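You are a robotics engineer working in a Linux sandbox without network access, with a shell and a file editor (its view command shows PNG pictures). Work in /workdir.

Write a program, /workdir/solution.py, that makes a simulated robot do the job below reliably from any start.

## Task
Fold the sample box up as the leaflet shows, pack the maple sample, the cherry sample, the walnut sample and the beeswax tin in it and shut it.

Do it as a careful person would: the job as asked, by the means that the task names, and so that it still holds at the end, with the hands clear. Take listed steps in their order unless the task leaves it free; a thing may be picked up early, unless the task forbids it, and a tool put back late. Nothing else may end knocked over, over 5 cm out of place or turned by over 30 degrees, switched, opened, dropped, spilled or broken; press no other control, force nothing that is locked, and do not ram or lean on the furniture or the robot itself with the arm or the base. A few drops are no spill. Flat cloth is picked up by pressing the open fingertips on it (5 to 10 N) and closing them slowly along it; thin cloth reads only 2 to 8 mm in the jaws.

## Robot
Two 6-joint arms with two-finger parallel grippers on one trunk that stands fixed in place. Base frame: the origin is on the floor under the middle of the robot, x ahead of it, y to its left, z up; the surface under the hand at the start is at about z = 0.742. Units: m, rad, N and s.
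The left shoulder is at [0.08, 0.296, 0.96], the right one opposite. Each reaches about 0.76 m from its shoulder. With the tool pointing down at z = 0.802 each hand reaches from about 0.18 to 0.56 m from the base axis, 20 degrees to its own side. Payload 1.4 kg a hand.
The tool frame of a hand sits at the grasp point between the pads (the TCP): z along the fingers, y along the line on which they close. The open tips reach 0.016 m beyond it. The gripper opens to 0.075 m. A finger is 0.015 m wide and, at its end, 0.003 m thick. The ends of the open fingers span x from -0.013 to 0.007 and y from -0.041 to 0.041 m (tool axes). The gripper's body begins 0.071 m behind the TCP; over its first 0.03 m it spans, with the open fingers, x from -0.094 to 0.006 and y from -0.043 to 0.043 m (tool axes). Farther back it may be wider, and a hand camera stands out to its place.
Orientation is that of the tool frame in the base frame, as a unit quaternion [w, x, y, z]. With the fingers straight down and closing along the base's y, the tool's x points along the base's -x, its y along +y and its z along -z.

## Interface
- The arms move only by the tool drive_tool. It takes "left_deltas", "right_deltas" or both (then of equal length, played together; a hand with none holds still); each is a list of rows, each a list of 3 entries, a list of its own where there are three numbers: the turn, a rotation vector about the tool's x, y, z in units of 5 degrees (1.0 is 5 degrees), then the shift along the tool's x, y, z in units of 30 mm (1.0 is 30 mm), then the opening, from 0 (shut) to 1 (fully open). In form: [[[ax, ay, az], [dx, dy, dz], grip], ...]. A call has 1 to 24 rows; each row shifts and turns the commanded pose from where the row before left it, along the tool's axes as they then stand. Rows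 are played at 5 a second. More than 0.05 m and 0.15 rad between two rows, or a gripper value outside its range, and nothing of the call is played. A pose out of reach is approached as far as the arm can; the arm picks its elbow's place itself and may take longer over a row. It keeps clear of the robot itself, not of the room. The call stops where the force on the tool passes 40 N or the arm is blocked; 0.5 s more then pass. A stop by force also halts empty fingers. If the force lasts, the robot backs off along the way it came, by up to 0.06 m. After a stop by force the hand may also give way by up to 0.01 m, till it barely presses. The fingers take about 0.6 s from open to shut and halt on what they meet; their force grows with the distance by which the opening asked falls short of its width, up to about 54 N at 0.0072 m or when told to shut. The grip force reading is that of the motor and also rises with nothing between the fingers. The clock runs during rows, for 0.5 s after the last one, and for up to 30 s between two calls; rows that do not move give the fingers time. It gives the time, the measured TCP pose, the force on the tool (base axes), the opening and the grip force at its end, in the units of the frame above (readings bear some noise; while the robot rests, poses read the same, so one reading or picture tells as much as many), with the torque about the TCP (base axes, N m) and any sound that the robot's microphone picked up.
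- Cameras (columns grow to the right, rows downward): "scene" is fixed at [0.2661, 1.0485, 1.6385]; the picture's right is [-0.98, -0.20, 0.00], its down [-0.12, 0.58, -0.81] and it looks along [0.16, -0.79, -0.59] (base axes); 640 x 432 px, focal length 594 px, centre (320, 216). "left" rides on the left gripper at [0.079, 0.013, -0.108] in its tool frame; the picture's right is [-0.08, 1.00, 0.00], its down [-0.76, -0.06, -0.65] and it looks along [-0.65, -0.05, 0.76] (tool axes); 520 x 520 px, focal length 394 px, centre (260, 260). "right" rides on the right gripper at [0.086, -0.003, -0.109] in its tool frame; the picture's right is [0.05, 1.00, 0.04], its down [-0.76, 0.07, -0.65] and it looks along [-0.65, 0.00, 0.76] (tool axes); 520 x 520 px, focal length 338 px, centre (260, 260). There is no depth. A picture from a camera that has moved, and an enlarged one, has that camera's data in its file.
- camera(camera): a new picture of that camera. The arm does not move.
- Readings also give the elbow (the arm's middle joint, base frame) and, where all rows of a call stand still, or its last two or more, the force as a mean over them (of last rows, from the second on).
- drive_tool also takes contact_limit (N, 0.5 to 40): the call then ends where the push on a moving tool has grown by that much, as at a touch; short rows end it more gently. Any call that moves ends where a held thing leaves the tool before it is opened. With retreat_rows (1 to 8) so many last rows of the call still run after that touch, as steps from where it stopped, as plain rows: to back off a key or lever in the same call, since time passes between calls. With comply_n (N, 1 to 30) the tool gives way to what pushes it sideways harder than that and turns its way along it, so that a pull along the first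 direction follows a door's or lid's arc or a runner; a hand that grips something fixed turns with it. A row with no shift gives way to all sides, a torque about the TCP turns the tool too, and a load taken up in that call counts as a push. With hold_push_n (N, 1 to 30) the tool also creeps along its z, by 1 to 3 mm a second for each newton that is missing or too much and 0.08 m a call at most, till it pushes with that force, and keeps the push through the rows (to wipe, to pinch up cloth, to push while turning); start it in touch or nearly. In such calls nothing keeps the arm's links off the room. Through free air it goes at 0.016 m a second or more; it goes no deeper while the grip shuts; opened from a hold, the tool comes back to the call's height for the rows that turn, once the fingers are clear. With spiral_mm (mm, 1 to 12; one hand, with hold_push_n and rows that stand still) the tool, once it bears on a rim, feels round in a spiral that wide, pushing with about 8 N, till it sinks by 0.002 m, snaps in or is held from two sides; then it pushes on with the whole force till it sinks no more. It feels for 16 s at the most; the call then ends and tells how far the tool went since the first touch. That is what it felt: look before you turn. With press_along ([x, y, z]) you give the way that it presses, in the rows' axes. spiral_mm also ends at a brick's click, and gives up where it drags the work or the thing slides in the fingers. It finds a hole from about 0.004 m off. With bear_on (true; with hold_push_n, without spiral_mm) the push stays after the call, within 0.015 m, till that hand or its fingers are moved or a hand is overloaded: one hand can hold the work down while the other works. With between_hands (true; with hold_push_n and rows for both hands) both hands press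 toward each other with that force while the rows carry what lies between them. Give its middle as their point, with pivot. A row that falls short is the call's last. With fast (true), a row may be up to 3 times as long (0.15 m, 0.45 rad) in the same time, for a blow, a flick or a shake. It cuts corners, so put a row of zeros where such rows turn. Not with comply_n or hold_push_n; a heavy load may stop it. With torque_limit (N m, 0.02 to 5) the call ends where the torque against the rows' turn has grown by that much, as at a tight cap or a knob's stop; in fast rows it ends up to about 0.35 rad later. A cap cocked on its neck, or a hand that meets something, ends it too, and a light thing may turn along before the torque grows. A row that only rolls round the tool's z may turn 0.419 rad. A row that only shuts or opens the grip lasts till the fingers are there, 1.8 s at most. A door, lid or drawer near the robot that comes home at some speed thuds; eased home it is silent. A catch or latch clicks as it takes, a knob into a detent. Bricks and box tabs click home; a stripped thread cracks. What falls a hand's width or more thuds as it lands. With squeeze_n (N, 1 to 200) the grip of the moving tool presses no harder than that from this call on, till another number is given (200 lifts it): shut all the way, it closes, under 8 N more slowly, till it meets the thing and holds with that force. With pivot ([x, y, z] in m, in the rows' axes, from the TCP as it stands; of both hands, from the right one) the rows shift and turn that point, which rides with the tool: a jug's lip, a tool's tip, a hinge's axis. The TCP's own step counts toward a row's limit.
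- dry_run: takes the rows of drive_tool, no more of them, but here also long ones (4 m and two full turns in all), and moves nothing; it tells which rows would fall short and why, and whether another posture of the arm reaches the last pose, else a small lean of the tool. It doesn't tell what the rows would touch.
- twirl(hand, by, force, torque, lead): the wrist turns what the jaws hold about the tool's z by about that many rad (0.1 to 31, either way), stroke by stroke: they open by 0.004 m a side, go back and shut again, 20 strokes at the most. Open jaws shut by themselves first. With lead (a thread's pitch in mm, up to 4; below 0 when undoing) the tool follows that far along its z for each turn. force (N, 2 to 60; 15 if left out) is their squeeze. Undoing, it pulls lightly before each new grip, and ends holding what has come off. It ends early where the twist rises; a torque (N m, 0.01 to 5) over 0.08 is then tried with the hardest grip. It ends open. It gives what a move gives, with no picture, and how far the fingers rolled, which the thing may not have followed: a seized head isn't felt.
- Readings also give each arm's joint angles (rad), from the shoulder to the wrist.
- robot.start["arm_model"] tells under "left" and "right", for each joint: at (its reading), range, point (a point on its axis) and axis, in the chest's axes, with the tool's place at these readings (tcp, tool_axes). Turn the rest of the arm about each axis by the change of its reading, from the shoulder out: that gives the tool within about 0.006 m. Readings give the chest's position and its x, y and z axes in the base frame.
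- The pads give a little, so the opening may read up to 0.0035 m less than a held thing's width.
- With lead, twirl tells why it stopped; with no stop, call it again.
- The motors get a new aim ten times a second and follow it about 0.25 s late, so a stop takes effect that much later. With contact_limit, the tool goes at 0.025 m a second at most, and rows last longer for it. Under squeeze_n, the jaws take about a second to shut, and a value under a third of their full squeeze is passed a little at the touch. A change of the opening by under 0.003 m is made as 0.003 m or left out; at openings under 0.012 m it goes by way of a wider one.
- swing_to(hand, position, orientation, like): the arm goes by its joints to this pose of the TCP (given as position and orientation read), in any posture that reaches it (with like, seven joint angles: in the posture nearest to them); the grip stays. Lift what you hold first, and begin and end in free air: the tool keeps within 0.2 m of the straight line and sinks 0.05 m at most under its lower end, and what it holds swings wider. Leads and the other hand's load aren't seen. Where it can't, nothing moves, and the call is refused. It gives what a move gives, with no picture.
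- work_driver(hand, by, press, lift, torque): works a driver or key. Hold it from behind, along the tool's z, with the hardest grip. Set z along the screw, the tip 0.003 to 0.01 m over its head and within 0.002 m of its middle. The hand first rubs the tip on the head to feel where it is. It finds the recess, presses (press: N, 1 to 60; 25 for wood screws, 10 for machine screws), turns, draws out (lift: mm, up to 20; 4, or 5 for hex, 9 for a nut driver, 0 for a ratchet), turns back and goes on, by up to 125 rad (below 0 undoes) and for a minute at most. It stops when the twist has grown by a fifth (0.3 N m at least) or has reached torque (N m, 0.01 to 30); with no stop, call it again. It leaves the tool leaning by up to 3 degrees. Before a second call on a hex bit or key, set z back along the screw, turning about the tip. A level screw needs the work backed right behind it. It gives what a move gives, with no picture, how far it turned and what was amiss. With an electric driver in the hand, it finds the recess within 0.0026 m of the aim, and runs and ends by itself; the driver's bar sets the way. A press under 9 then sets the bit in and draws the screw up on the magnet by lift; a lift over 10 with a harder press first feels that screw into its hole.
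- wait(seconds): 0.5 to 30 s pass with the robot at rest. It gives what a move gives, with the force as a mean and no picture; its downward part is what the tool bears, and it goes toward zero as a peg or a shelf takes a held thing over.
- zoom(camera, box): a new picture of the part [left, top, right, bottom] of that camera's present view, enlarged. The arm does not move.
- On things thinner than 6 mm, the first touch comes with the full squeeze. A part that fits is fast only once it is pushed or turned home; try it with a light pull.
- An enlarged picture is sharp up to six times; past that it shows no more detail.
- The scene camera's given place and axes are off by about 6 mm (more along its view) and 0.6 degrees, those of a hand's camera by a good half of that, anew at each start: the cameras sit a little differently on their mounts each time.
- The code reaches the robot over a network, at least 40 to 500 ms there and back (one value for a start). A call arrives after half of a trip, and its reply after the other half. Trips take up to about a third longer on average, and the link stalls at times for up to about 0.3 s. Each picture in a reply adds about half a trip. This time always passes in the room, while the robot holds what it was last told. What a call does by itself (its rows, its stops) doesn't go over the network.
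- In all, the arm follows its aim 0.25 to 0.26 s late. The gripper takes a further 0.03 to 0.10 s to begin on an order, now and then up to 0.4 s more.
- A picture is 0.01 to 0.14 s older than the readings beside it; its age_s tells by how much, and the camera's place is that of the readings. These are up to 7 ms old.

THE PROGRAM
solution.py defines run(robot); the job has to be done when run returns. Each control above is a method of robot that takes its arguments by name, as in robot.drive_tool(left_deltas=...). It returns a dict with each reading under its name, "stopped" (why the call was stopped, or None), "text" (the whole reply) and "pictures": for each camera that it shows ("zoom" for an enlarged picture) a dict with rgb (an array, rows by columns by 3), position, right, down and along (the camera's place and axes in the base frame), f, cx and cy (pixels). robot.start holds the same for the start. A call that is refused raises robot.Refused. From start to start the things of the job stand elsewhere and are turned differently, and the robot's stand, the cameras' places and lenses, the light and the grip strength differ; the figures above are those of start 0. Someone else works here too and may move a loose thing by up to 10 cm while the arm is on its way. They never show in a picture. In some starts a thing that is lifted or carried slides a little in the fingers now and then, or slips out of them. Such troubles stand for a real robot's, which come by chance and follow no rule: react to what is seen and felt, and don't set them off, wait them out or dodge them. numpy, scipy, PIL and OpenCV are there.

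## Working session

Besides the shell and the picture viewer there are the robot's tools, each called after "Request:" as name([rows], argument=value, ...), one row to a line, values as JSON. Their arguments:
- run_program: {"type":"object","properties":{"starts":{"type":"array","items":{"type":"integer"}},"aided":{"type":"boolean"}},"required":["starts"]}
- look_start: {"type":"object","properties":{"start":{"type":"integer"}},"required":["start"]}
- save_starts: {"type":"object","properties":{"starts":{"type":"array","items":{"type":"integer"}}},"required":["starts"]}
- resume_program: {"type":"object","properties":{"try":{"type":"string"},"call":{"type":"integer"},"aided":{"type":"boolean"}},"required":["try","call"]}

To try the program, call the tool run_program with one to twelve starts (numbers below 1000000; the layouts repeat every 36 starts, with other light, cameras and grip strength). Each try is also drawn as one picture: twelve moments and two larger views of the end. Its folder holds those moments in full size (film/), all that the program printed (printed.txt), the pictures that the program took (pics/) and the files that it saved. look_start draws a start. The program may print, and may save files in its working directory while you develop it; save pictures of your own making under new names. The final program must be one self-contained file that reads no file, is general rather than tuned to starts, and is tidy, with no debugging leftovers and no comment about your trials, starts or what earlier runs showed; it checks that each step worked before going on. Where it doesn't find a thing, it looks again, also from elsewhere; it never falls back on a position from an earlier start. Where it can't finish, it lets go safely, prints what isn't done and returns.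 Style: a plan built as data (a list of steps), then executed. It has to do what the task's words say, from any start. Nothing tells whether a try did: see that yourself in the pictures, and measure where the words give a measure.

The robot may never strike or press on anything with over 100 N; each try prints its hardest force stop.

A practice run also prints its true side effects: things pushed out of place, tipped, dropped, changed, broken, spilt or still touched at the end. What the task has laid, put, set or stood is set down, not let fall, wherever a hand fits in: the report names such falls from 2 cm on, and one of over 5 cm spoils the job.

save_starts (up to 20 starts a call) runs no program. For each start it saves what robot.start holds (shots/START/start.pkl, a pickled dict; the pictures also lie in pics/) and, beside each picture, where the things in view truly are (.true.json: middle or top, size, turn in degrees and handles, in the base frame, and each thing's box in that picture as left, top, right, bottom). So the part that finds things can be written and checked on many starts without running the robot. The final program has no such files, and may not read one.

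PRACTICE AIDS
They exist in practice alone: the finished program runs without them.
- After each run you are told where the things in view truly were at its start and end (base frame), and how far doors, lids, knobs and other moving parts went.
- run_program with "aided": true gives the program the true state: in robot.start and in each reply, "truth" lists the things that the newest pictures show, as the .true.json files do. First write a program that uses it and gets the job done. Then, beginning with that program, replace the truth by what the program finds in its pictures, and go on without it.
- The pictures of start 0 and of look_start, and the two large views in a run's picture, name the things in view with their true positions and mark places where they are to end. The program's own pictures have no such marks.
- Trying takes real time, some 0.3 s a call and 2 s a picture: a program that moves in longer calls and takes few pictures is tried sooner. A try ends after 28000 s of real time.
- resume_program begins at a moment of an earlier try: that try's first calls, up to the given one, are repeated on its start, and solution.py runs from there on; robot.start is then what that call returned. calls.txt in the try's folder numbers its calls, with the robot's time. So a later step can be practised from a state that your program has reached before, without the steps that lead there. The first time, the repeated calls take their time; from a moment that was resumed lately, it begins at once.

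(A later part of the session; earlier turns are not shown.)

```bash
cd /workdir && cat src/fold.py
```

```text
# ---------------------------------------------------------------- folding

ROLLED = ("front wall", "wall top", "inner wall")
# Where the base lies for the work: how far toward the front's hand, least distance from the robot,
# and how much table there has to be round some points of its middle line, given by how far they lie toward the lid.
STATIONS = {"first": (0.07, 0.44, 0.19, (-0.03, 0.17)), "front": (0.07, 0.395, 0.09, (-0.03, 0.17)),
            "back": (-0.01, 0.395, 0.09, (-0.11, 0.09)), "wing": (-0.01, 0.395, 0.132, (0.2, 0.23))}
# Angles of back wall and lid as both are lifted by their free edge.
RISING = ((0, 0), (1, 1), (4, 4), (11, 10), (19, 15), (32, 16), (48, 16), (64, 16), (79, 16), (90, 17))
CLOSING = {"back wall": (12, 98), "lid": (5, 95), "flap": (20, 100)}
STAND_OFF = pose(None, (0.03, 0, -0.06))


def springback(angle):
    """By how many degrees a crease opens again after it was bent that far."""
    return min(angle, 0.42 * angle + 6)


def corner_drop(R):
    """How far the middle of a leaning fingertip stands above its lower corner."""
    return 0.005 * abs(R[2, 0]) * EZ


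class Crease:
    """A panel's crease, at the spot where a finger works it."""

    DEPTH, BEHIND = 0.014, 0.012

    def __init__(self, carton, name, spot=(0, 0)):
        panel, T = carton.panels[name], carton.place
        self.name, self.width = name, np.ptp(panel.corners @ panel.axis)
        self.length = max(np.max((carton.panels[other].corners - panel.crease) @ panel.out) for other in carton.carried_by(name))
        self.span, self.radius = self.length + self.BEHIND, self.length - self.DEPTH
        self.out, self.axis = T[:3, :3] @ panel.out, T[:3, :3] @ panel.axis
        self.origin = apply(T, panel.crease)
        self.origin += self.axis * (self.axis @ (carton.at(*spot, 0) - self.origin))

    def radial(self, angle):
        return cosd(angle) * self.out + sind(angle) * EZ

    def normal(self, angle):
        return self.radial(angle + 90)

    def finger(self, R, gap):
        """The tip of the outer finger's pad in the tool frame."""
        return TIP + np.sign(R[:, 1] @ self.out) * gap / 2 * EY

    def straddles(self):
        """(Cost, orientation) of a hand whose jaws close across the crease."""
        for side, lean in itertools.product((1, -1), range(-40, 41, 10)):
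            yield lean ** 2 / 30, turn(self.out, lean) @ tool_axes(-EZ, side * self.axis)

    def above(self, R):
        return tip_at(R, self.origin + 0.02 * self.out + 0.08 * EZ)

    def pinched(self, R, roll):
        """The pose with the inner fingertip on the card just behind the crease and the outer one at the panel's edge."""
        point = self.origin - self.BEHIND * self.out + CARD / 2 * EZ + corner_drop(R)
        return tip_at(turn(self.axis, roll) @ R, point, self.finger(R, -self.span))

    def pinching(self, R, roll, opening=None, push=4, press=23):
        return Goal(self.pinched(R, roll), -press * EZ - push * self.out, self.finger(R, -self.span), opening, 2)

    def pushed(self, angle, moment=0.0):
        """Where the tip of a finger is that holds the panel at an angle, and the force that it needs."""
        face = self.origin - CARD / 2 * self.normal(angle)
        if angle > 90:
            return face + self.radius * self.radial(angle), moment / self.radius * (self.normal(angle) - 0.25 * self.radial(angle))
        way, depth = self.normal(max(angle, 80)), min(self.DEPTH, self.length * sind(angle))
        return face + self.length * self.radial(angle) - depth * EZ, moment / self.length * way / (way @ self.normal(angle))

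    def stages(self, R, start, peak):
        """Poses that a hand passes as it pushes the panel from one angle to another."""
        return [self.above(R)] + [tip_at(R, self.pushed(angle)[0] + outside * self.out, self.finger(R, gap))
                                  for angle, gap, outside in ((start, 0.066, 0.008), (min(80, peak), 0.035, 0), (peak, 0.035, 0))]

    def held_at(self, point):
        """The angle at which the panel is held by a finger with its tip at this point, and the tip's distance from the crease."""
        run, rise = (point - self.origin) @ self.out, (point - self.origin) @ EZ
        radius = max(np.hypot(run, rise), CARD)
        if run > CARD / 2:
            return np.degrees(np.arccos(min(1, (run - CARD / 2) / self.length))), radius
        return np.degrees(np.arctan2(-run, rise) + np.arcsin(CARD / 2 / radius)) + 90, radius


class Job(Bench):
    stiffness = 0.026

    def hand(self, role):
        """The hand at the box's "front" or the one at its "lid"."""
        return HANDS[(role == "lid") == (self.carton.near > 0)]

    def lies_at(self, target, within):
        middle = pose(None, (0, 0.07, 0))
        miss = difference(self.carton.place @ middle, target @ middle)
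        print('   station miss', miss[:2]*1000, np.degrees(miss[5:])) #D
        return np.linalg.norm(miss[:2]) < within and abs(miss[5]) < 4 * within

    def slide(self, station):
        """Drags the flat blank to a station with the fingertips of both hands."""
        carton, rig, target, middle = self.carton, self.rig, self.workplace(station), pose(None, (0, 0.07, 0))
        for within in (0.015, 0.015, 0.017, 0.02, 0.025):
            if self.lies_at(target, within):
                return
            motions = [blend(carton.place @ middle, target @ middle, share) @ inverse(carton.place @ middle)
                       for share in np.linspace(0, 1.08, 7)]
            ways = {}
            for hand in HANDS:
                self.park(hand)
                self.set_gap(hand, 0)
            for role, lidwards in (("front", (-60, -105)), ("lid", (200, 260, 305))):
                hand, options = self.hand(role), []
                for nearer, lidward in itertools.product((0, 65), lidwards):
                    track = [apply(motion, carton.at(nearer, lidward, 1.5)) for motion in motions]
                    points = (track[0] + 0.03 * EZ, *track[::3], track[-1] + 0.06 * EZ)
                    options += [Option(2 * cost + nearer / 30, [tip_at(R, point) for point in points], (R, track))
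                                for cost, R in self.leanings(hand, track[3], 30) if self.tabletop.room(np.array(track)) > 0.015]
                option = self.choose(hand, options, still=2)
                self.travel(hand, option.postures[0])
                R, track = option.detail
                pull = 5 * (track[-1] - track[0]) / max(0.008, np.linalg.norm(track[-1] - track[0]))
                ways[hand] = [Goal(option.poses[1], -11 * EZ, TIP)] + [Goal(tip_at(R, p + 0.0008 * pull), pull - 11 * EZ, TIP) for p in track[1:]]
            rig.move({hand: [Goal(way[0].pose)] + way for hand, way in ways.items()}, speed=0.03)
            for _ in range(3):
                lags = {hand: (apply(way[-1].pose, TIP) - apply(rig.tool(hand), TIP)) * (1, 1, 0) for hand, way in ways.items()}
                print('    lags', [l*1000 for l in lags.values()]) #D
                if np.abs(list(lags.values())).max() < 0.005:
                    break
                rig.move({hand: Goal(pose(None, np.clip(lag, -0.02, 0.02)) @ rig.aim(hand), rig.arms[hand].load[:3], TIP)
                          for hand, lag in lags.items()}, speed=0.03)
            stand = {hand: rig.tool(hand) for hand in HANDS}
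            rig.move({hand: [Goal(T, -7 * EZ, TIP), Goal(T), Goal(raised(T, 0.05), rows=3)] for hand, T in stand.items()})
            carton.place = target.copy()
            self.inspect(self.hand("front"), 0.12)
        raise Failure("the blank doesn't slide to its place")

    def haul(self, station, handles, within=0.012):
        """Draws the box to a station by one of its walls, unless the lid is over them."""
        hand, rig, carton, target = self.hand("front"), self.rig, self.carton, self.workplace(station)
        for _ in range(3):
            if self.lies_at(target, within) or self.ajar() < 60:
                return
            motion = target @ inverse(carton.place)
            options = [Option(cost, [withdrawn(T), T, motion @ T, withdrawn(motion @ T)]) for cost, T in self.clasps(handles)]
            self.free_hands()
            self.park(other_hand(hand))
            option = self.choose(hand, options, 0.03, but=carton.carried_by(*handles), still=2)
            self.approach(hand, option, 0.034)
            T = self.clasp(hand, option, 0, 40)
            goal = Goal(target @ inverse(carton.place) @ T)
            rig.move({hand: goal}, speed=0.06, rest=1)
            self.settle(hand, goal, 0.003)
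            self.let_go(hand)
            carton.place = target.copy()
            self.inspect(hand)
        raise Failure("the box doesn't come to its place")

    def prise(self, name, firsts, seconds, least=13):
        """Starts the first panel: one hand springs its edge off the table in a pinch, so that the other gets a deeper bite."""
        rig, carton, starter, finisher = self.rig, self.carton, self.hand("lid"), self.hand("front")
        if carton.angles[name] >= least:
            return

        def options(spots, roll):
            for cost, *spot in spots:
                crease = Crease(carton, name, spot)
                yield from (Option(cost + more, [crease.above(R), crease.pinched(R, -5), crease.pinched(R, roll)], (R, spot))
                            for more, R in crease.straddles() if R[2, 0] < (0.4 if roll > 10 else 1))

        self.free_hands()
        second, first = self.team(self.feasible(finisher, options(seconds, 34), 0.07, press=22),
                                  self.feasible(starter, options(firsts, 6), 0.063, press=22))
        self.approach(starter, first, 0.063)
        self.approach(finisher, second, 0.07, joining=True)
        self.recheck(*HANDS)
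        self.unsure = {name: (0, 50)}
        (R, start), (S, finish) = ((option.detail[0], Crease(carton, name, option.detail[1])) for option in (first, second))
        push = self.feel_edge(starter, R, start)
        rig.move({starter: [start.pinching(R, -4.5, push=push, press=10), start.pinching(R, -3.5)]})
        s1(self, starter, start.finger(R, start.span), 'pressed'); print(angles(rig.robot)) #D
        self.bite(starter, R, start, -3.5, start.span - 0.0032)
        rig.move({starter: [start.pinching(R, roll) for roll in (0, 3, 6)]})
        print('     sprung', rig.gap(starter), rig.reply[starter+'_gripper_force'], angles(rig.robot)) #D
        finish.origin += finish.out * (finish.out @ (start.origin - finish.origin))
        rig.move({finisher: [Goal(raised(finish.pinched(S, -1), 0.02)), Goal(finish.pinched(S, -1)), finish.pinching(S, -1, push=0)]}, speed=0.06)
        s1(self, finisher, finish.finger(S, -rig.gap(finisher)), 'pressed'); print(angles(rig.robot)) #D
        self.bite(finisher, S, finish, -1, finish.span)
        peek(self, finisher, 'bitten') #D
        rig.move({starter: start.pinching(R, 6, 0.072, 0), finisher: finish.pinching(S, 0)})
        self.let_go(starter, 0.08)
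        print('     alone', rig.gap(finisher), rig.reply[finisher+'_gripper_force'], angles(rig.robot)) #D
        tighter = rig.arms[finisher].grip * 0.075 - 0.0032
        rig.move({finisher: [finish.pinching(S, roll, tighter if roll > 17 else None) for roll in range(2, 35, 4)]})
        print('     peak', rig.gap(finisher), rig.reply[finisher+'_gripper_force'], angles(rig.robot)); s1(self, finisher, finish.finger(S, -rig.gap(finisher))) #D
        rig.move({finisher: [*(finish.pinching(S, roll) for roll in (26, 18, 12)), finish.pinching(S, 9, 0.072, 0)]})
        self.let_go(finisher, 0.08)
        self.watch(*HANDS, reach=0.03)
        if carton.angles[name] < least:
            raise Failure(f"the {name} doesn't come off the table")

    def feel_edge(self, hand, R, crease):
        """Sets the outer fingertip on the table and slides it in till it shoves a flat panel's edge. Gives the push that this took."""
        rig, tip, tipped, push = self.rig, crease.finger(R, crease.span), turn(crease.axis, -6) @ R, 1.5
        edge = crease.pushed(0)[0] + corner_drop(R)
        over = Goal(tip_at(tipped, edge + 0.008 * (crease.out + EZ), tip))
        rig.move({hand: over}, speed=0.08)
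        self.settle(hand, over, 0.002)
        for step in (0.008, 0.003, 0.003, 0.003, 0.003):
            rig.move({hand: Goal(raised(rig.aim(hand), -step))}, speed=0.04, rest=2)
            s1(self, hand, tip, 'touch') #D
            if rig.push(hand, tip)[2] < -1.8:
                break
        inside = vec(*(edge - 0.005 * crease.out)[:2], apply(rig.tool(hand), tip)[2])
        for _ in range(8):
            rig.move({hand: Goal(tip_at(tipped, inside, tip), -1.3 * EZ - push * crease.out, tip, rows=2)}, speed=0.02, rest=1)
            s1(self, hand, tip, 'edge %.1f' % push) #D
            if (apply(rig.tool(hand), tip) - inside) @ crease.out < 0.0015:
                break
            push += 0.6
        crease.origin += (np.eye(3) - np.outer(crease.axis, crease.axis)) @ (apply(rig.tool(hand), tip) - edge)
        return push

    def bite(self, hand, R, crease, roll, gap):
        """Closes the jaws of a pinching hand step by step, till they squeeze the panel."""
        for closer in np.arange(3) * 0.0032:
            self.rig.move({hand: crease.pinching(R, roll, gap - closer)}, rest=1)
            print('     bite', self.rig.gap(hand), self.rig.reply[hand+'_gripper_force'], angles(self.rig.robot)) #D
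            if self.rig.reply[hand + "_gripper_force"] > 9:
                return
        if self.rig.reply[hand + "_gripper_force"] < 6:
            raise Failure(f"the jaws get no hold of the {crease.name}")

    def lever(self, role, name, pins, handles, tilt, lags=(0,), least=12):
        """Starts a flat panel's crease: one hand pins the panel to the table, the other tilts the box up by a wall."""
        hand, rig, carton = self.hand(role), self.rig, self.carton
        crease, risen, options = Crease(carton, name), copy.copy(carton), []
        if carton.angles[name] >= least:
            return

        def tilted(T, angle, lag=0.0):
            """A pose that goes along with the box, but for a share of the turn, by which the wall bends or swivels in the jaws."""
            pivot = T[:3, 3] if abs(T[:3, 1] @ crease.axis) > 0.7 else apply(withdrawn(T, -0.028), TIP)
            return about(crease.origin, turn(crease.axis, -angle)) @ about(pivot, turn(crease.axis, lag * angle)) @ T

        for (cost, T), lag in itertools.product(self.clasps(handles), lags):
            options.append(Option(cost + 40 * lag, [withdrawn(T), T, tilted(T, tilt / 2, lag), tilted(T, tilt, lag)], lag))
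        risen.place = tilted(carton.place, tilt)
        self.free_hands()
        lifters = self.feasible(hand, options, 0.03, but=carton.carried_by(*handles))
        option = self.hold(other_hand(hand), pins, lifters, 27, risen.blocks(but=carton.carried_by(name)))
        lag, rest = option.detail, tilt - springback(tilt)
        print('    lag', lag) #D
        self.approach(hand, option, 0.034, joining=True)
< truncated lines 256-320 >
...ength - np.clip(crease.length - radius + 0.002, 0.01, crease.DEPTH)
            extra = np.clip(extra + np.interp(angle, (100, 140), (0.08, 0.4)) * max(aim + 3 - angle, -3), -2, 0 if before <= 80 < angle else 16)
        if peak > 165:
            angle = peak
            rig.move({hand: goal(peak, 1, 12)}, speed=0.02, rest=3)
        peek(self, hand, 'peak') #D
        rest = angle - springback(angle)
        back = [goal(step, max(0, 0.7 * (step - rest) / (angle - rest))) for step in np.linspace(angle, rest - 12, 8)]
        rig.move({hand: back + [Goal(withdrawn(back[-1].pose, 0.045)), Goal(crease.above(R))]}, speed=0.05, rest=1)
        self.carton.angles[crease.name] = rest

    def nudge(self, hand, R, crease, angle):
        """Pushes a panel that leans in too far back to an angle, with the inner finger."""
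        def goal(angle, depth=0.008):
            point = crease.origin + crease.length * crease.radial(angle) - CARD / 2 * crease.out - depth * EZ
            return Goal(tip_at(R, point, crease.finger(R, -0.035)))

        clear = max(95, self.carton.angles[crease.name]) + 12
        self.set_gap(hand, 0.035)
        self.rig.move({hand: [goal(clear, -0.02), goal(clear), goal(angle)]}, speed=0.04, rest=1)
        self.settle(hand, goal(angle))
        self.rig.move({hand: [goal(clear), goal(clear, -0.02), Goal(crease.above(R))]}, speed=0.05, rest=1)

    def fold(self, role, name, spots, holds, peak, least, most=180):
        """Folds a panel over to a peak angle, at one of the spots, so that it stays between two angles."""
        hand, carton, options = self.hand(role), self.carton, []
        if least <= carton.angles[name] <= most:
            return
        for cost, *spot in spots:
            crease = Crease(carton, name, spot)
            options += [Option(cost + more, crease.stages(R, carton.angles[name], peak), (R, spot)) for more, R in crease.straddles()]
        self.free_hands()
        option = self.hold(other_hand(hand), holds, self.feasible(hand, options, 0.06, carton.carried_by(name), press=22, pressing=-1))
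        (R, spot), aim = option.detail, (least + most) / 2
        self.travel(hand, option.postures[0])
        self.recheck(hand)
        for _ in range(4):
            self.unsure = {name: (0, 120), **{ear: (-55, 5) for ear in carton.carried_by(name)[1:]}}
            if carton.angles[name] < least:
                self.sweep(hand, R, Crease(carton, name, spot), peak)
                self.watch(hand)
            else:
                self.nudge(hand, R, Crease(carton, name, spot), aim)
                self.watch(hand)
                aim += (least + most) / 2 - carton.angles[name]
            if least <= carton.angles[name] <= most:
                return
        raise Failure(f"the {name} doesn't stay up")

    def on_ear(self, name, angle, facing, lean):
        """The pose of a hand that has an ear between its jaws."""
        ear = self.carton.panels[name]
        up = self.carton.panels[ear.parent].out
        R = turn(ear.axis, max(0, -angle)) @ tool_axes(-up, facing * ear.out) @ turn(EY, lean)
        return (self.carton.frames({name: angle, ear.parent: 92})[name]
                @ tip_at(R, ear.crease + (0.041 + 0.003 * facing) * ear.out + 0.045 * up, vec(-0.007, 0, -0.002)))

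    def twist(self, name, holds, peak=72, least=22):
        """Starts an ear's crease by twisting it inward between the jaws."""
        hand, rig, carton = self.hand("front"), self.rig, self.carton
        side, start, options = carton.panels[name].parent, carton.angles[name], []
        if start >= least:
            return
        for facing, lean in itertools.product((1, -1), range(-30, 31, 15)):
            poses = [self.on_ear(name, angle, facing, lean) for angle in (start, 40, peak + 15)]
            options.append(Option(abs(lean) / 2, [raised(poses[0], 0.05), *poses, raised(poses[1], 0.05)], (facing, lean)))
        self.free_hands()
        option = self.hold(other_hand(hand), holds, self.feasible(hand, options, 0.026, but=[name, side]))
        self.approach(hand, option, 0.04, joining=True)
        self.recheck(hand)

        def grasp(angle):
            return self.on_ear(name, angle, *option.detail)

        for _ in range(3):
            self.unsure = {side: (55, 100), name: (-45, 90)}
            first, start, rest = grasp(carton.angles[name]), max(carton.angles[name], 0), peak - 4 - springback(peak)
            rig.move({hand: [Goal(raised(first, 0.04)), Goal(first), Goal(grasp(start), opening=0.02), Goal(grasp(start), opening=0.005, rows=3)]}, speed=0.06)
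            rig.move({hand: [Goal(grasp(angle)) for angle in np.linspace(start, peak, 7)]}, speed=0.04, rest=1)
            s1(self, hand); print('      ', np.degrees(difference(rig.aim(hand), rig.tool(hand))[3:]), angles(rig.robot)) #D
            rig.move({hand: [Goal(grasp(angle), opening=gap) for angle, gap in np.linspace((peak - 5, 0.013), (rest, 0.03), 4)]
                      + [Goal(raised(grasp(rest), 0.05))]}, speed=0.06, rest=1)
            carton.angles[name] = rest
            self.watch(hand)
            if carton.angles[name] >= least:
                return
            peak += 12
        raise Failure(f"the {name} doesn't stay in")

    def nip(self, role, name, holds, peak=169, least=85):
        """Pushes an ear round with one finger, and nips it against its side so that both stay square."""
        hand, rig, carton = self.hand(role), self.rig, self.carton
        lidward = carton.panels[name].out[1]
        side = Crease(carton, carton.panels[name].parent, (0, 78 * lidward))
        if carton.angles[name] >= least:
            return

        def goal(R, angle, nipped=None):
            """The finger slides up the ear and toward its crease, so that the side leans out and the ear's foot clears the base."""
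            radius, up = np.interp(angle, (45, 105, 135), (0.047, 0.035, 0.038)), np.interp(angle, (45, 105), (0.039, 0.047))
            inward = nipped + 0.004 if nipped else radius * sind(angle)
            gap = nipped + 0.003 if nipped else max(0, inward + 0.014)
            point = side.origin - inward * side.out + carton.way(0, radius * cosd(angle) * lidward, up)
            return Goal(tip_at(R, point, side.finger(R, -gap) - (0.005, 0, 0.015)), opening=gap)

        def first(R):
            return goal(R, carton.angles[name] - 32)

        def overhang(R):
            """How much the finger's leading edge bears down on the ear."""
            return max(0, -R[2] @ (EX if R[:, 0] @ carton.way(0, lidward, 0) < 0 else vec(-0.87, 0, 0.5)))

        options = [Option(cost + 70 * overhang(R), [raised(first(R).pose, 0.045), first(R).pose, goal(R, 90).pose, goal(R, 165).pose,
                                                    raised(goal(R, 60).pose, 0.055)], R) for cost, R in side.straddles() if abs(R[2, 0]) < 0.4]
        self.free_hands()
        hold = self.hold_by if carton.locked else self.hold
        option = hold(other_hand(hand), holds, self.feasible(hand, options, 0.052, but=[name, side.name]))
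        R = option.detail
        self.approach(hand, option, first(R).opening, joining=True)
        self.recheck(hand)
        for _ in range(3):
            self.unsure, side = {name: (-45, 130)}, Crease(carton, side.name, (0, 78 * lidward))
            way = [goal(R, angle) for angle in np.linspace(carton.angles[name] - 32, 105, 7)]
            closing = [goal(R, *stage) for stage in ((118, 0.029), (135, 0.025), (165, 0.05 * sind(peak)))]
            rig.move({hand: [Goal(raised(first(R).pose, 0.045), opening=first(R).opening), *way, *closing]}, speed=0.05, rest=3)
            caught = np.linalg.norm((rig.aim(hand) - rig.tool(hand))[:3, 3]) > 0.024
            s1(self, hand); print('      ', angles(rig.robot)); peek(self, hand, 'nip') #D
            rig.move({hand: [*closing[1::-1], goal(R, 90), goal(R, 60), Goal(raised(goal(R, 60).pose, 0.055))]}, speed=0.05, rest=1)
            carton.angles.update({name: 50 if caught else peak - springback(peak), side.name: 88})
            if caught:
                self.nudge(hand, R, Crease(carton, side.name, (0, 42 * lidward)), 70)
            self.watch(hand)
            if not caught and carton.angles[name] >= least:
                return
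            peak = min(peak + 4, 173)
        raise Failure(f"the {name} doesn't stay in")

    def rolling(self, R, angles, gap):
        """The goal for the leading finger that holds the front wall, its top and the inner wall at these angles."""
        carton, depth, total = self.carton, 0.019, sum(angles)
        frames, inward = carton.frames(dict(zip(ROLLED, angles))), carton.way(0, 1, 0)
        T = frames["inner wall"]
        contact = apply(T, (0, -0.1873 + depth * np.interp(total, (100, 120), (0, 1)), -CARD / 2))
        tip = contact - np.interp(total, (100, 120), (1, 0)) * (min(depth, contact[2] - self.table) * EZ + 0.27 * depth * inward) - 0.003 * inward
        force = np.interp(angles[0], (15, 60), (3.8, 2.6)) * inward + np.interp(angles[0], (0, 30, 85), (1, 0, -1.5)) * EZ
        point = TIP + np.sign(R[:, 1] @ inward) * gap / 2 * EY
        return Goal(tip_at(R, tip + corner_drop(R), point), force, point, gap)

    def straddling(self, R, lidward, up, push=0.0, press=0.0, gap=0.066):
        """The goal for the inner finger of a hand whose jaws close across the front wall."""
        carton = self.carton
        tip = TIP + np.sign(R[:, 1] @ carton.way(0, 1, 0)) * gap / 2 * EY
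        return Goal(tip_at(R, carton.at(0, lidward, up) + corner_drop(R), tip), carton.way(0, push, -press), tip, gap)

    def roll_front(self, holds):
        """Folds the front wall up, rolls it over the ears and locks its tabs in their slots."""
        hand, carton, crease = self.hand("front"), self.carton, Crease(self.carton, "wall top")
        braced = ("near side", "far side", "near front ear", "far front ear")
        if carton.locked:
            return
        options = [Option(cost, [crease.above(R), *(self.rolling(R, angles, 0.045).pose
                                                    for angles in ((0, 15, 0), (45, 40, 5), (90, 60, 10), (90, 90, 80)))], R)
                   for cost, R in crease.straddles()]
        self.free_hands()
        option = self.hold(other_hand(hand), holds, self.feasible(hand, options, 0.066, but=ROLLED))
        R, start = option.detail, vec(*(carton.angles[name] for name in ROLLED))
        self.travel(hand, option.postures[0])
        self.recheck(hand)
        self.unsure = dict(zip(ROLLED, ((10, 91), (10, 95), (5, 105))))
        (self.gather if start.sum() > 125 else self.curl)(hand, R, start)
        carton.angles.update(zip(ROLLED, (50, 55, 64)))
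        self.clinch(hand, R)
        self.seat_tabs(hand, R)
        carton.angles.update(zip((*ROLLED, *braced), (89.5, 84, 95.5, *[89.5] * 4)))
        carton.locked, self.unsure = {*ROLLED, *braced}, {}
        self.watch(hand)

    def curl(self, hand, R, start):
        """Pushes the front wall up by the inner wall's edge, and bends that over the ears."""
        rig, (wall, top, inner) = self.rig, start
        first = pose(None, self.carton.way(0, -0.007, 0)) @ self.rolling(R, start, 0.012).pose
        rig.move({hand: [Goal(raised(first, 0.03), opening=0.012), Goal(first)]}, speed=0.06)
        stages = [(*start, 0.012), (wall + 6, top + 12, inner + 6, 0.012), (max(35, wall + 10), max(40, top + 12), inner + 11, 0.03),
                  (85, max(50, top + 22), inner + 11, 0.06)]
        rig.move({hand: [self.rolling(R, values[:3], values[3]) for a, b in zip(stages, stages[1:]) for values in np.linspace(a, b, 5)[1:]]}, speed=0.025)
        s2(self, hand, 'up') #D
        for press in (8, 8, 12, 15):
            over = [self.straddling(R, *stage) for stage in ((-51, 64, 1.5, 3.5), (-48, 54, 1.5, 5), (-48, 42, 1.5, press))]
            rig.move({hand: over}, speed=0.025, rest=1)
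            s2(self, hand, 'over') #D
            if self.carton.measure(apply(rig.tool(hand), over[-1].point) - corner_drop(R))[2] < 46:
                return
            rig.move({hand: self.straddling(R, -54, 72, 2, 2)}, speed=0.025)
        raise Failure("the inner wall doesn't go over the ears")

    def gather(self, hand, R, start):
        """Pushes a rolled front wall that has sprung back up again with the outer finger, and gets the inner one over the inner wall."""
        stages = [(-13 - 51 * cosd(angle), 51 * sind(angle) - 8, push, 0, 0.07)
                  for angle, push in np.linspace((min(start[0], 48), 1), (90, 3.5), 4)]
        beside = [(stages[0][0] - 8, up, 0, 0, 0.07) for up in (75, stages[0][1])]
        self.rig.move({hand: [self.straddling(R, *stage) for stage in (*beside, *stages, (-13, 45, 3.5, 0, 0.07), (-39, 45, 3.5, 0, 0.044))]}, speed=0.03)
        s2(self, hand, 'gathered') #D

    def clinch(self, hand, R):
        """Squeezes the inner wall home at its foot. Its tabs drag on the base; tilting the jaws eases them."""
        rig, axis = self.rig, np.cross(self.carton.way(0, 1, 0), EZ)
        rig.move({hand: [self.straddling(R, -46, 36, 0.5, 5, 0.042), self.straddling(R, -52, 26, 0, 3, 0.034)]}, speed=0.025)
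        T = self.straddling(R, -70, 6, gap=0.013).pose
        for _ in range(3):
            rig.move({hand: self.straddling(R, -52, 4, 0, 4, 0.034)}, speed=0.025, rest=1)
            s2(self, hand, 'down') #D
            for tilt in (0, 9, 0):
                rig.move({hand: Goal(about(apply(T, TIP), turn(axis, tilt)) @ T, opening=0, rows=5)}, rest=4, squeeze_n=200)
                s2(self, hand, 'shut %d' % tilt) #D
                if rig.gap(hand) < 0.0115:
                    return
        raise Failure("the inner wall doesn't go home")

    def seat_tabs(self, hand, R):
        """Rocks the squeezing jaws so that the tabs dip into their slots, then presses on the wall's top till both click."""
        rig, T = self.rig, self.rig.tool(hand)
        for tilt in range(0, 19, 3):
            rocked = about(apply(T, TIP), turn(np.cross(EZ, self.carton.way(0, 1, 0)), tilt)) @ T
            rig.move({hand: Goal(rocked, -18 * EZ, rows=2)})
            s2(self, hand, 'rocked %d' % tilt) #D
            if rig.clicks or tilt and rig.gap(hand) > 0.0112:
                break
        rig.move({hand: [Goal(rocked, -8 * EZ), Goal(rocked, opening=0.03, rows=3), Goal(rocked, rows=2), Goal(raised(T, 0.01)), Goal(raised(T, 0.065))]}, speed=0.06)
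        s2(self, hand, 'off') #D
        self.set_gap(hand, 0)
        for lidward in (-75.5, -79, -72.5):
            T = tip_at(R, self.carton.at(0, lidward, 54))
            rig.move({hand: [Goal(raised(T, 0.012)), Goal(T), Goal(T, -27 * EZ, TIP), Goal(T, -27 * EZ, TIP, rows=2),
                             Goal(T), Goal(raised(T, 0.05))]}, speed=0.06)
            s2(self, hand, 'pressed %d' % self.rig.clicks) #D
            if rig.clicks >= 2:
                return
        raise Failure("the tabs don't click into their slots")
```

```bash
cd /workdir && sed -n 254,322p src/fold.py
```

```text
        print('    lag', lag) #D
        self.approach(hand, option, 0.034, joining=True)
        T, crease = self.clasp(hand, option, 0, 13 if lag else 30), Crease(carton, name)
        self.unsure = {name: (0, 45)}
        rig.move({hand: [Goal(tilted(T, angle, lag), 1.5 * EZ) for angle in np.linspace(0, tilt, 6)[1:]]}, speed=0.06, rest=1)
        s1(self, hand) #D
        peek(self, tag='lever') #D
        rig.move({hand: [Goal(tilted(T, angle, lag)) for angle in np.linspace(tilt, rest, 4)]}, speed=0.08)
        self.let_go(other_hand(hand), 0.08)
        rig.move({hand: [Goal(tilted(T, angle, lag)) for angle in np.linspace(rest, 0, 4)]}, speed=0.06, rest=1)
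        self.let_go(hand)
        self.watch(*HANDS)
        if carton.angles[name] < least:
            raise Failure(f"the {name} stays flat")

    def hoist(self, name, holds, handles, tilt, least=10):
        """Starts a flat panel's crease: one hand holds the base down, the other lifts the lid by a standing panel."""
        hand, rig, carton = self.hand("lid"), self.rig, self.carton
        if carton.angles[name] >= least:
            return

        def lifted(T, angle):
            crease = Crease(carton, name)
            return about(crease.origin, turn(crease.axis, angle - carton.angles[name])) @ T

        options = [Option(cost, [withdrawn(T), T, lifted(T, tilt / 2), lifted(T, tilt)]) for cost, T in self.clasps(handles)]
        self.free_hands()
        option = self.hold(other_hand(hand), holds, self.feasible(hand, options, 0.03, but=list(handles)), 15)
        self.approach(hand, option, 0.034, joining=True)
        T, rest = self.clasp(hand, option, 0, 30), tilt - springback(tilt)
        self.unsure = {name: (0, 45), "lid": (-10, 25)}
        rig.move({hand: [Goal(lifted(T, angle), EZ) for angle in np.linspace(carton.angles[name], tilt, 6)]}, speed=0.1, rest=1)
        s1(self, hand); peek(self, tag='lever') #D
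        rig.move({hand: [Goal(lifted(T, angle)) for angle in np.linspace(tilt, rest, 4)]}, speed=0.1, rest=1)
        self.let_go(hand)
        carton.angles[name] = rest
        self.watch(hand)
        if carton.angles[name] < least:
            raise Failure(f"the {name} stays flat")

    def sweep(self, hand, R, crease, peak):
        """Pushes a raised panel over to an angle with the pad of one finger, and eases it back."""
        rig, start = self.rig, self.carton.angles[crease.name]
        wide, lift = max(0.035, crease.length * cosd(start) + 0.019), corner_drop(R)

        def goal(angle, share=1.0, extra=0.0):
            gap = np.interp(angle, (start, max(80, start + 1)), (wide, 0.035))
            point, force = crease.pushed(angle, self.stiffness * crease.width * springback(max(angle, 90)))
            tip, force = crease.finger(R, gap), force * np.interp(angle - start, (0, 25), (0.8, 1.05 if angle <= 90 else 0.95))
            return Goal(tip_at(R, point + lift, tip), share * force + extra * unit(force), tip, gap)

        first = goal(start, 0)
        beside = pose(None, 0.008 * crease.out) @ first.pose
        rig.move({hand: [Goal(withdrawn(beside, 0.035), opening=first.opening), Goal(beside), first]}, speed=0.06)
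        angle, extra = start, 0.0
        if start < 60:
            rig.move({hand: [goal(angle) for angle in (start, *np.linspace(start, 60, 7))]}, speed=0.02)
            angle = 60
            s1(self, hand, crease.finger(R, rig.gap(hand)), '60') #D
        for _ in range(18):
            aim = min(angle + 10, peak)
            rig.move({hand: goal(aim, min(1, (aim - start) / springback(aim)), extra)}, speed=0.02)
            before, (angle, radius) = angle, crease.held_at(apply(rig.tool(hand), crease.finger(R, rig.gap(hand))) - lift)
            print('     ~ %.0f is %.0f r %.0f' % (aim, angle, 1000 * radius), 'ff', dirn(self, rig.arms[hand].load[:3]), 'push', dirn(self, rig.push(hand, crease.finger(R, 0.035))), true_angle(self, crease.name)) #D
            if angle > min(peak - 1.5, 165) or radius > crease.length + 0.003 or (extra == 16 and angle < before + 0.3):
                break
            crease.radius = crease.length - np.clip(crease.length - radius + 0.002, 0.01, crease.DEPTH)
            extra = np.clip(extra + np.interp(angle, (100, 140), (0.08, 0.4)) * max(aim + 3 - angle, -3), -2, 0 if before <= 80 < angle else 16)
        if peak > 165:
```

```bash
cd /workdir && cat src/plan.py src/pack.py
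```

```text
# ---------------------------------------------------------------- the plan

def spots(nearers, lidwards, best, per_cm=2.5):
    """Places on the box (cost, mm nearer, mm lidward), dearer with their distance from the best one."""
    return [(per_cm * np.hypot(u - best[0], v - best[1]) / 10, u, v) for u in nearers for v in lidwards]


def walls(names, alongs, best):
    """Places at which to clasp these walls, in mm along them."""
    across = {"near side": 96.5, "far side": -96.5, "front wall": -78, "flap": 285.5}
    return {name: [(abs(along - best) / 10, *((across[name], along) if name in SIDES else (along, across[name])))
                   for along in alongs] for name in names}


SIDES = ("near side", "far side")
LAGS = (0, 0.3, 0.6, 0.9)
FRONT_WALL = walls(["front wall"], (-30, 0, 30), 0)
ON_BASE = spots((-35, 0, 35), (15, 40, 60), (0, 0))
ON_LID = spots((-35, 0, 35), (155, 175, 200), (0, 210))
ALONG_MIDDLE = spots((0,), (50, 110, 160, 210), (0, 50), 0.4)
ALONG_SIDE = spots((0,), (-68, -45, -20), (0, 0), 1.5)
ALONG_WING = spots((0,), (235, 252), (0, 225), 1.5)
ALONG_FLAP = spots((-40, 0, 40), (300,), (0, 300), 1.5)

NEAR_SIDE = walls(["near side"], (-62, -40, -20), 0)
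TO_FRONT, TO_BACK = (Job.haul, "front", NEAR_SIDE), (Job.haul, "back", FRONT_WALL)
ABOUT_FRONT, ABOUT_BACK = (*TO_FRONT, 0.022), (*TO_BACK, 0.022)

# Each step: what it does, then its moves, each a method with its arguments. A move whose work is done already is passed over.
PLAN = [
    ("find the blank and the things to pack", (Job.look_around,)),
    ("set the things to pack aside", (Job.clear_bench,)),
    ("bring the blank within reach", (Job.slide, "first")),
    ("measure the arms against the blank", (Job.recalibrate,)),
    ("fold up the near side",
     (Job.slide, "first"),
     (Job.prise, "near side", spots((0,), (45, 64), (0, 50), 1), spots((0,), (-61, -50), (0, -50), 1)),
     (Job.fold, "front", "near side", ALONG_SIDE, ON_BASE, 157, 78)),
    ("fold up the far side",
     TO_FRONT,
     (Job.lever, "front", "far side", spots((-120, -128), (30, 50, 68), (-110, 30), 3), NEAR_SIDE, 46, LAGS),
     (Job.fold, "front", "far side", ALONG_SIDE, ON_BASE, 166, 84),
     (Job.fold, "front", "near side", ALONG_SIDE, ON_BASE, 160, 84)),
    ("start the front ears' creases",
     ABOUT_FRONT,
     (Job.twist, "far front ear", ALONG_MIDDLE),
     (Job.twist, "near front ear", ALONG_MIDDLE)),
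    ("start the wall top's crease",
     ABOUT_FRONT,
     (Job.lever, "lid", "wall top", spots((-30, 0, 30), (-129,), (0, -129), 1), walls(SIDES, (0, 20, 40, 62), 20), 45, LAGS)),
    ("turn in the front ears",
     ABOUT_FRONT,
     (Job.nip, "front", "far front ear", ALONG_MIDDLE),
     (Job.nip, "front", "near front ear", ALONG_MIDDLE)),
    ("roll the front wall over the ears and lock it", ABOUT_FRONT, (Job.roll_front, ON_BASE)),
    ("turn in the back ears",
     TO_BACK,
     (Job.nip, "lid", "far back ear", walls(["near side", "front wall"], (-45, -20), 0)),
     (Job.nip, "lid", "near back ear", walls(["far side", "front wall"], (-45, -20), 0))),
    ("start the flap's crease",
     ABOUT_BACK,
     (Job.lever, "front", "flap", spots((-40, 0, 40), (304, 312), (0, 300), 1), walls(SIDES, (-30, 0, 30, 55), 30), 42, LAGS)),
    ("start the near wing's crease",
     (Job.haul, "wing", FRONT_WALL),
     (Job.lever, "front", "near wing", spots((114, 122), (200, 225, 250), (105, 215), 2),
      walls(["far side", "front wall"], (-30, 0, 30), 0), 46)),
    ("start the far wing's crease",
     ABOUT_BACK,
     (Job.lever, "front", "far wing", spots((-114, -122), (200, 225, 250), (-105, 215), 2),
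      walls(["near side", "front wall"], (0, 30, 60), 20), 43)),
    ("fold up the back wall", TO_BACK, (Job.raise_back, FRONT_WALL)),
    ("fold in the wings and the flap",
     ABOUT_BACK,
     (Job.lay_back, FRONT_WALL),
     (Job.fold, "lid", "near wing", ALONG_WING, ON_LID, 177, 88, 96),
     (Job.fold, "lid", "far wing", ALONG_WING, ON_LID, 177, 88, 96),
     (Job.fold, "lid", "flap", ALONG_FLAP, ON_LID, 88, 37)),
    ("lift the lid off the table", TO_BACK, (Job.hoist, "back wall", ON_BASE, walls(["flap"], (-30, 0, 30), 0), 46)),
    ("pack the maple sample", ABOUT_BACK, (Job.pack, "maple sample")),
    ("pack the cherry sample", ABOUT_BACK, (Job.pack, "cherry sample"), (Job.close_ranks,)),
    ("pack the walnut sample", ABOUT_BACK, (Job.pack, "walnut sample")),
    ("pack the beeswax tin", ABOUT_BACK, (Job.pack, "beeswax tin")),
    ("shut the lid", ABOUT_BACK, (Job.tuck_flap,), (Job.press_lid,)),
]


def run(robot):
    job = Job(robot)
    for number, (words, *moves) in enumerate(PLAN):
        if not job.carry_out(words, moves):
            print("Not done: " + "; ".join(step[0] for step in PLAN[number:]) + ".")
            break
    else:
        print("The box is folded, packed and shut.")
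    job.carry_out("take the hands away", [(Job.back_off,)])

    # ------------------------------------------------------------ handling the things to pack

    def workplace(self, station):
        """The pose of the box at a station."""
        (frontward, least, from_rim, lidwards), near = STATIONS[station], self.carton.near
        ahead = next(x for x in np.arange(least, 1, CELL) if x > 0.55 or from_rim < self.tabletop.from_rim[
            tuple(cells(np.array([(x, near * (frontward - lidward)) for lidward in lidwards])).T)].min())
        return pose(turn(EZ, 90 + 90 * near), (ahead, near * frontward, self.carton.place[2, 3]))

    def hand_for(self, name):
        return HANDS[int(self.items[name].place[1, 3] < 0)]

    def update_items(self, views, within=0.15):
        """Moves the known things to where these pictures show them; tells which were seen."""
        def unlike(pair):
            return self.items[pair[0]].unlike(pair[1])

        matched = {}
        for name, item in sorted(itertools.product(self.items, self.items_in(views)), key=unlike):
            if (name not in matched and name not in self.packed and item not in matched.values() and item.distance(self.items[name]) < within
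                    and item.is_round == self.items[name].is_round and unlike((name, item)) < 0.7):
                print('    seen', name, (item.place[:2, 3] - self.items[name].place[:2, 3]) * 1000, '%.2f' % unlike((name, item)), item.size[0] * 1000 // 1) #D
                matched[name], self.items[name].place = item, item.place
        return list(matched)

    def sights(self, name, view):
        """Whether a picture shows a thing near its last place, on the table or on the card. Notes where."""
        known = self.items[name]
        if name in self.update_items([view]):
            return True
        for x, y in itertools.product((0, -0.035, 0.035), repeat=2):
            seen = Item(known.is_round, pose(None, (x, y, 0)) @ known.place)
            seen.fit(view)
            if seen.quality > 0.87 and all(seen.distance(other) > 0.035 for other in self.items.values() if other is not known):
                print('    on card', name, x, y, seen.quality) #D
                known.place = seen.place
                return True
        return False

    def find_item(self, name):
        """Looks for a thing from above its last place, then all over the table."""
        hand, point = self.hand_for(name), self.items[name].place[:3, 3]
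        self.viewpoint(hand, point, self.rig.arms[hand].chain.points[0] - point)
        if self.sights(name, self.rig.look(hand)):
            return
        self.park(other_hand(hand))
        for hands, jitter in (([hand], 0), ([other_hand(hand)], 0), (HANDS, 0.25)):
            if name in self.update_items(self.overview(hands, jitter), 2):
                return
        raise Failure(f"the {name} isn't found")

    def plan_carry(self, hand, name, places):
        """Picks one of the places (cost, pose) and a grasp, as the tool's pose in the thing's frame, that suits it."""
        item, options = self.items[name], []
        neighbours = [other.block() for other in self.items.values() if other is not item]
        for heading, lean in itertools.product(range(0, 360, 30 if item.is_round else 180), range(-50, 31, 10)):
            R = turn(EZ, heading) @ tool_axes(-EZ, EX) @ turn(EY, lean)
            grasp = tip_at(R, (0.005 + 0.005 * abs(R[2, 0])) * EZ)
            taking = [item.place @ grasp @ STAND_OFF, item.place @ grasp, raised(item.place @ grasp, 0.04)]
            tips = np.column_stack([apply(taking[1], [TIP + side * (item.size[1] / 2 + 0.01) * EY for side in (1, -1)]), [0.003] * 2])
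            crowding = max(0, 0.004 - min(block.clearance(tips) for block in neighbours)) * 1e4
            if self.postures(hand, taking):
                for cost, place in places:
                    place = place @ pose(turn(EZ, -heading))
                    options.append(Option(cost + abs(lean) / 2 + crowding, taking + [raised(place @ grasp, 0.07), place @ grasp], (grasp, place)))
        option = self.choose(hand, options, item.size[1], but=[*self.items, *ROLLED, "near back ear", "far back ear"])
        return option.postures, *option.detail

    def take(self, name, places):
        """Picks a thing up and carries it to above one of the places. Gives the hand and that place."""
        item, rig = self.items[name], self.rig
        for _ in range(5):
            hand, expected = self.hand_for(name), item.place
            self.park(other_hand(hand))
            try:
                postures, grasp, place = self.plan_carry(hand, name, places)
            except Failure:
                self.draw_closer(hand, name)
                continue
            self.set_gap(hand, 0.075)
            self.travel(hand, postures[0])
            if not self.sights(name, rig.look(hand)):
                self.find_item(name)
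            item.place = min((item.place @ pose(turn(EZ, angle)) for angle in range(0, 360, 1 if item.is_round else 180)),
                             key=lambda turned: abs(difference(expected, turned)[5]))
            if np.linalg.norm(difference(expected, item.place) * (1, 1, 0, 0, 0, 0.1)) > 0.025:
                continue
            self.travel(hand, postures[0])
            if self.lift(hand, name, grasp, 0.022):
                self.travel(hand, postures[3])
                return hand, place
        raise Failure(f"the {name} can't be picked up")

    def lift(self, hand, name, grasp, spare):
        """Grips a thing, from jaws that are wider by so much, and raises it. Tells whether it has come along."""
        item, rig, T = self.items[name], self.rig, self.items[name].place @ grasp
        rig.move({hand: [Goal(raised(T, 0.03), opening=item.size[1] + spare), Goal(T)]}, speed=0.08)
        self.settle(hand, Goal(T), 0.002)
        rig.move({hand: Goal(rig.aim(hand), opening=0)}, rest=5, squeeze_n=22)
        grasp = inverse(item.place) @ rig.tool(hand)
        rig.move({hand: Goal(raised(T, 0.04))}, speed=0.08)
        print('    took', name, 'gap %.1f' % (rig.gap(hand) * 1000), apply(grasp, TIP) * 1000) #D
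        if self.grips(hand, name):
            item.size = item.size * rig.gap(hand) / item.size[1]
            self.carried, self.grasp = name, pose(None, EY * -apply(grasp, TIP)) @ grasp
            rig.arms[hand].held = item.balls(inverse(self.grasp))
        return self.grips(hand, name)

    def grips(self, hand, name):
        return abs(self.rig.gap(hand) - self.items[name].size[1]) < 0.008

    def put(self, hand, place, spare=0.018):
        """Lowers the held thing onto a place, opens the jaws by so much and rises. Tells whether it was held to the end."""
        rig, name, T = self.rig, self.carried, place @ self.grasp
        with contextlib.suppress(Halt):
            rig.move({hand: Goal(raised(T, 0.06))}, speed=0.08)
            self.settle(hand, Goal(raised(T, 0.06)))
            T = raised(rig.aim(hand), -0.0615)
            if self.grips(hand, name):
                rig.move({hand: [Goal(raised(T, 0.02)), Goal(T, rows=3)]}, speed=0.05)
        s1(self, hand, tag='put') #D
        held = self.grips(hand, name)
        if held and rig.tool(hand)[2, 3] > T[2, 3] + 0.01:
            raise Failure(f"the {name} doesn't go down to its place")
        rig.move({hand: [Goal(rig.aim(hand), opening=self.items[name].size[1] + spare), Goal(rig.aim(hand), rows=5), Goal(raised(T, 0.07))]},
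                 speed=0.06, squeeze_n=200)
        self.items[name].place, self.carried, rig.arms[hand].held = place, None, np.zeros((0, 4))
        return held

    def draw_closer(self, hand, name):
        """Drags a thing that is too far off for a grasp toward the shoulder, with the fingertips on its top."""
        item, rig = self.items[name], self.rig
        home = (rig.arms[hand].chain.points[0] - item.place[:3, 3]) * (1, 1, 0)
        spot = apply(item.place, item.size * (0.25 * (item.place[:3, 0] @ unit(home)), 0, 1))
        options = []
        for aside, length in itertools.product(range(-45, 46, 15), (0.06, 0.1, 0.14)):
            pull = turn(EZ, aside) @ unit(home)
            track = np.vstack([item.balls(pose(None, pull * length * share) @ item.place) for share in (0.33, 0.67, 1)])
            room = min(thing.clearance(track - (0, 0, 0.008, 0)) for thing in self.low_things([name])[1:] + [self.tabletop])
            options.append((abs(np.linalg.norm(home - pull * length) - 0.45) + 10 * max(0, 0.012 - room), aside, pull * length))
        pull = min(options)[2]
        options = [Option(cost, [tip_at(R, point) for point in (spot + 0.03 * EZ, spot, spot + pull, spot + pull + 0.05 * EZ)])
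                   for cost, R in self.leanings(hand, spot, 60)]
        option = self.choose(hand, options, but=[name])
        self.approach(hand, option, 0)
        _, first, last, above = option.poses
        force = 3 * unit(pull) - 7 * EZ
        rig.move({hand: [Goal(first), Goal(first, -7 * EZ, TIP), Goal(first, force, TIP), Goal(last, force, TIP), Goal(last), Goal(above)]}, speed=0.05)
        print('    dragged', name, pull * 1000) #D
        item.place = pose(None, pull) @ item.place
        self.find_item(name)

    def clear_bench(self):
        """Sets the things to pack down within easy reach and out of the way of the folding."""
        places = [*map(self.workplace, STATIONS)]
        needed = [Block(place, (-0.06, -0.24, -1), (0.06, 0.38, 1)) for place in places[1:]]
        places += [blend(self.carton.place, places[0], share) for share in (0.15, 0.4, 0.7)]
        needed += [Block(place, (-u, front, -1), (u, back, 1)) for place in places
                   for u, front, back in ((0.16, -0.16, 0.28), (0.11, -0.21, 0.345))]

        def reach(name, point):
            return np.linalg.norm((point - self.rig.arms[self.hand_for(name)].chain.points[0])[:2])

        def in_the_way(name, place, margin):
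            return min(block.clearance(self.items[name].balls(place)) for block in needed) < margin

        def free_spots(name, heading, margin):
            item, others, spots = self.items[name], self.low_things([name])[1:], []
            for point in GROUND[42::3, ::2].reshape(-1, 3) + self.table * EZ:
                place = pose(turn(EZ, heading), point)
                if (0.22 < reach(name, point) < 0.54 and self.tabletop.room(item.corners(place)) > 0.008 + margin
                        and not in_the_way(name, place, margin)
                        and min(thing.clearance(item.balls(place)) for thing in others) > 0.016 + margin):
                    spots.append((100 * (abs(point[1]) + abs(point[0] - 0.33)), place))
            return [(cost, place @ pose(turn(EZ, angle))) for cost, place in sorted(spots, key=lambda spot: spot[0])[:100:10]
                    for angle in range(0, 360, 90 if item.is_round else 180)]

        tended = set()
        for _ in range(8):
            names = [name for name, item in self.items.items() if in_the_way(name, item.place, -0.02 * (name in tended))
                     or reach(name, item.place[:3, 3]) > 0.48 and name not in tended]
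            if not names:
                return
            name = min(names, key=lambda name: reach(name, self.items[name].place[:3, 3]))
            spots = free_spots(name, 0, 0.012) or sum((free_spots(name, heading, 0) for heading in (0, 45, 90, 135)), [])
            if spots:
                self.put(*self.take(name, spots))
                print('  staged', name, self.items[name].place[:2, 3] * 1000) #D
            tended.add(name)
        raise Failure("the things to pack stay in the way")

    def berth(self, name):
        """Where a thing goes in the box: the samples in a row from the front, the tin beside them, all clear of the wings."""
        (length, width, _), across = 1000 * self.items[SAMPLES[0]].size, 1000 * self.items[TIN].size[0]
        end = 88 - (176 - length - across) / 3
        lidwards = dict(zip(SAMPLES, (-54 + width / 2, -45 + 1.5 * width, 72 - width / 2)))
        spot = (across / 2 - end, -15) if name == TIN else (0 if name == SAMPLES[2] else end - length / 2, lidwards[name])
        return pose(self.carton.place[:3, :3], self.carton.at(*spot, 1.5))

    def pack(self, name):
        """Sets a thing down in the open box."""
        carton, item = self.carton, self.items[name]
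        if name in self.packed:
            return
        self.free_hands()
        before = carton.place
        hand, place = self.take(name, [(0, self.berth(name) @ pose(turn(EZ, angle))) for angle in (0, 180)])
        self.recheck(hand)
        place = carton.place @ inverse(before) @ place
        for again in (True, True, False):
            held, seen = self.put(hand, place, 0.0036), copy.copy(item)
            self.rig.robot.tag = 'packed' #D
            seen.fit(self.rig.look(hand))
            print('    sights', name, 'q %.2f' % seen.quality, mm(self, seen.place[:3, 3])[:2], difference(place, seen.place)[[0, 1, 5]] * (1000, 1000, 57.3)) #D
            self.rig.robot.tag = ''; items_truth(self) #D
            if seen.quality < 0.66 and not held:
                raise Failure(f"the {name} has slipped out of the fingers")
            if not again or seen.quality < 0.8 or seen.distance(item) < 0.007:
                break
            item.place = seen.place
            if not self.lift(hand, name, self.grasp, 0.008):
                break
        self.packed.add(name)

    def close_ranks(self):
        """Pushes the first two samples together toward the front wall, leaving a slot for the flap."""
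        rig, carton, width = self.rig, self.carton, 1000 * self.items[SAMPLES[0]].size[1]
        hand, nearer = min(HANDS, key=lambda hand: abs(rig.tool(hand)[1, 3])), carton.measure(self.berth(SAMPLES[0])[:3, 3])[0]
        first, last = 2 * width - 34, 2 * width - 62 + 1.2 * (43 - width)
        option = self.choose(hand, [Option(cost, [tip_at(R, carton.at(nearer, *spot)) for spot in ((first, 70), (first, 9), (last, 9))])
                                    for cost, R in Crease(carton, "back wall").straddles()])
        self.approach(hand, option, 0)
        moved = self.recheck(hand)
        above, behind, ahead = (moved @ T for T in option.poses)
        rig.move({hand: [Goal(raised(behind, 0.02)), Goal(behind)]}, speed=0.06)
        pushing = Goal(ahead, carton.way(0, -0.4, 0), TIP)
        rig.move({hand: pushing}, speed=0.03, rest=1)
        self.settle(hand, pushing)
        s1(self, hand, tag='pushed') #D
        reached = carton.measure(apply(rig.tool(hand), TIP))[1]
        rig.move({hand: [Goal(behind), Goal(above)]}, speed=0.06)
        peek(self, hand, 'packed'); items_truth(self) #D
        if reached > last + 4:
            raise Failure("the samples don't close up")
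```

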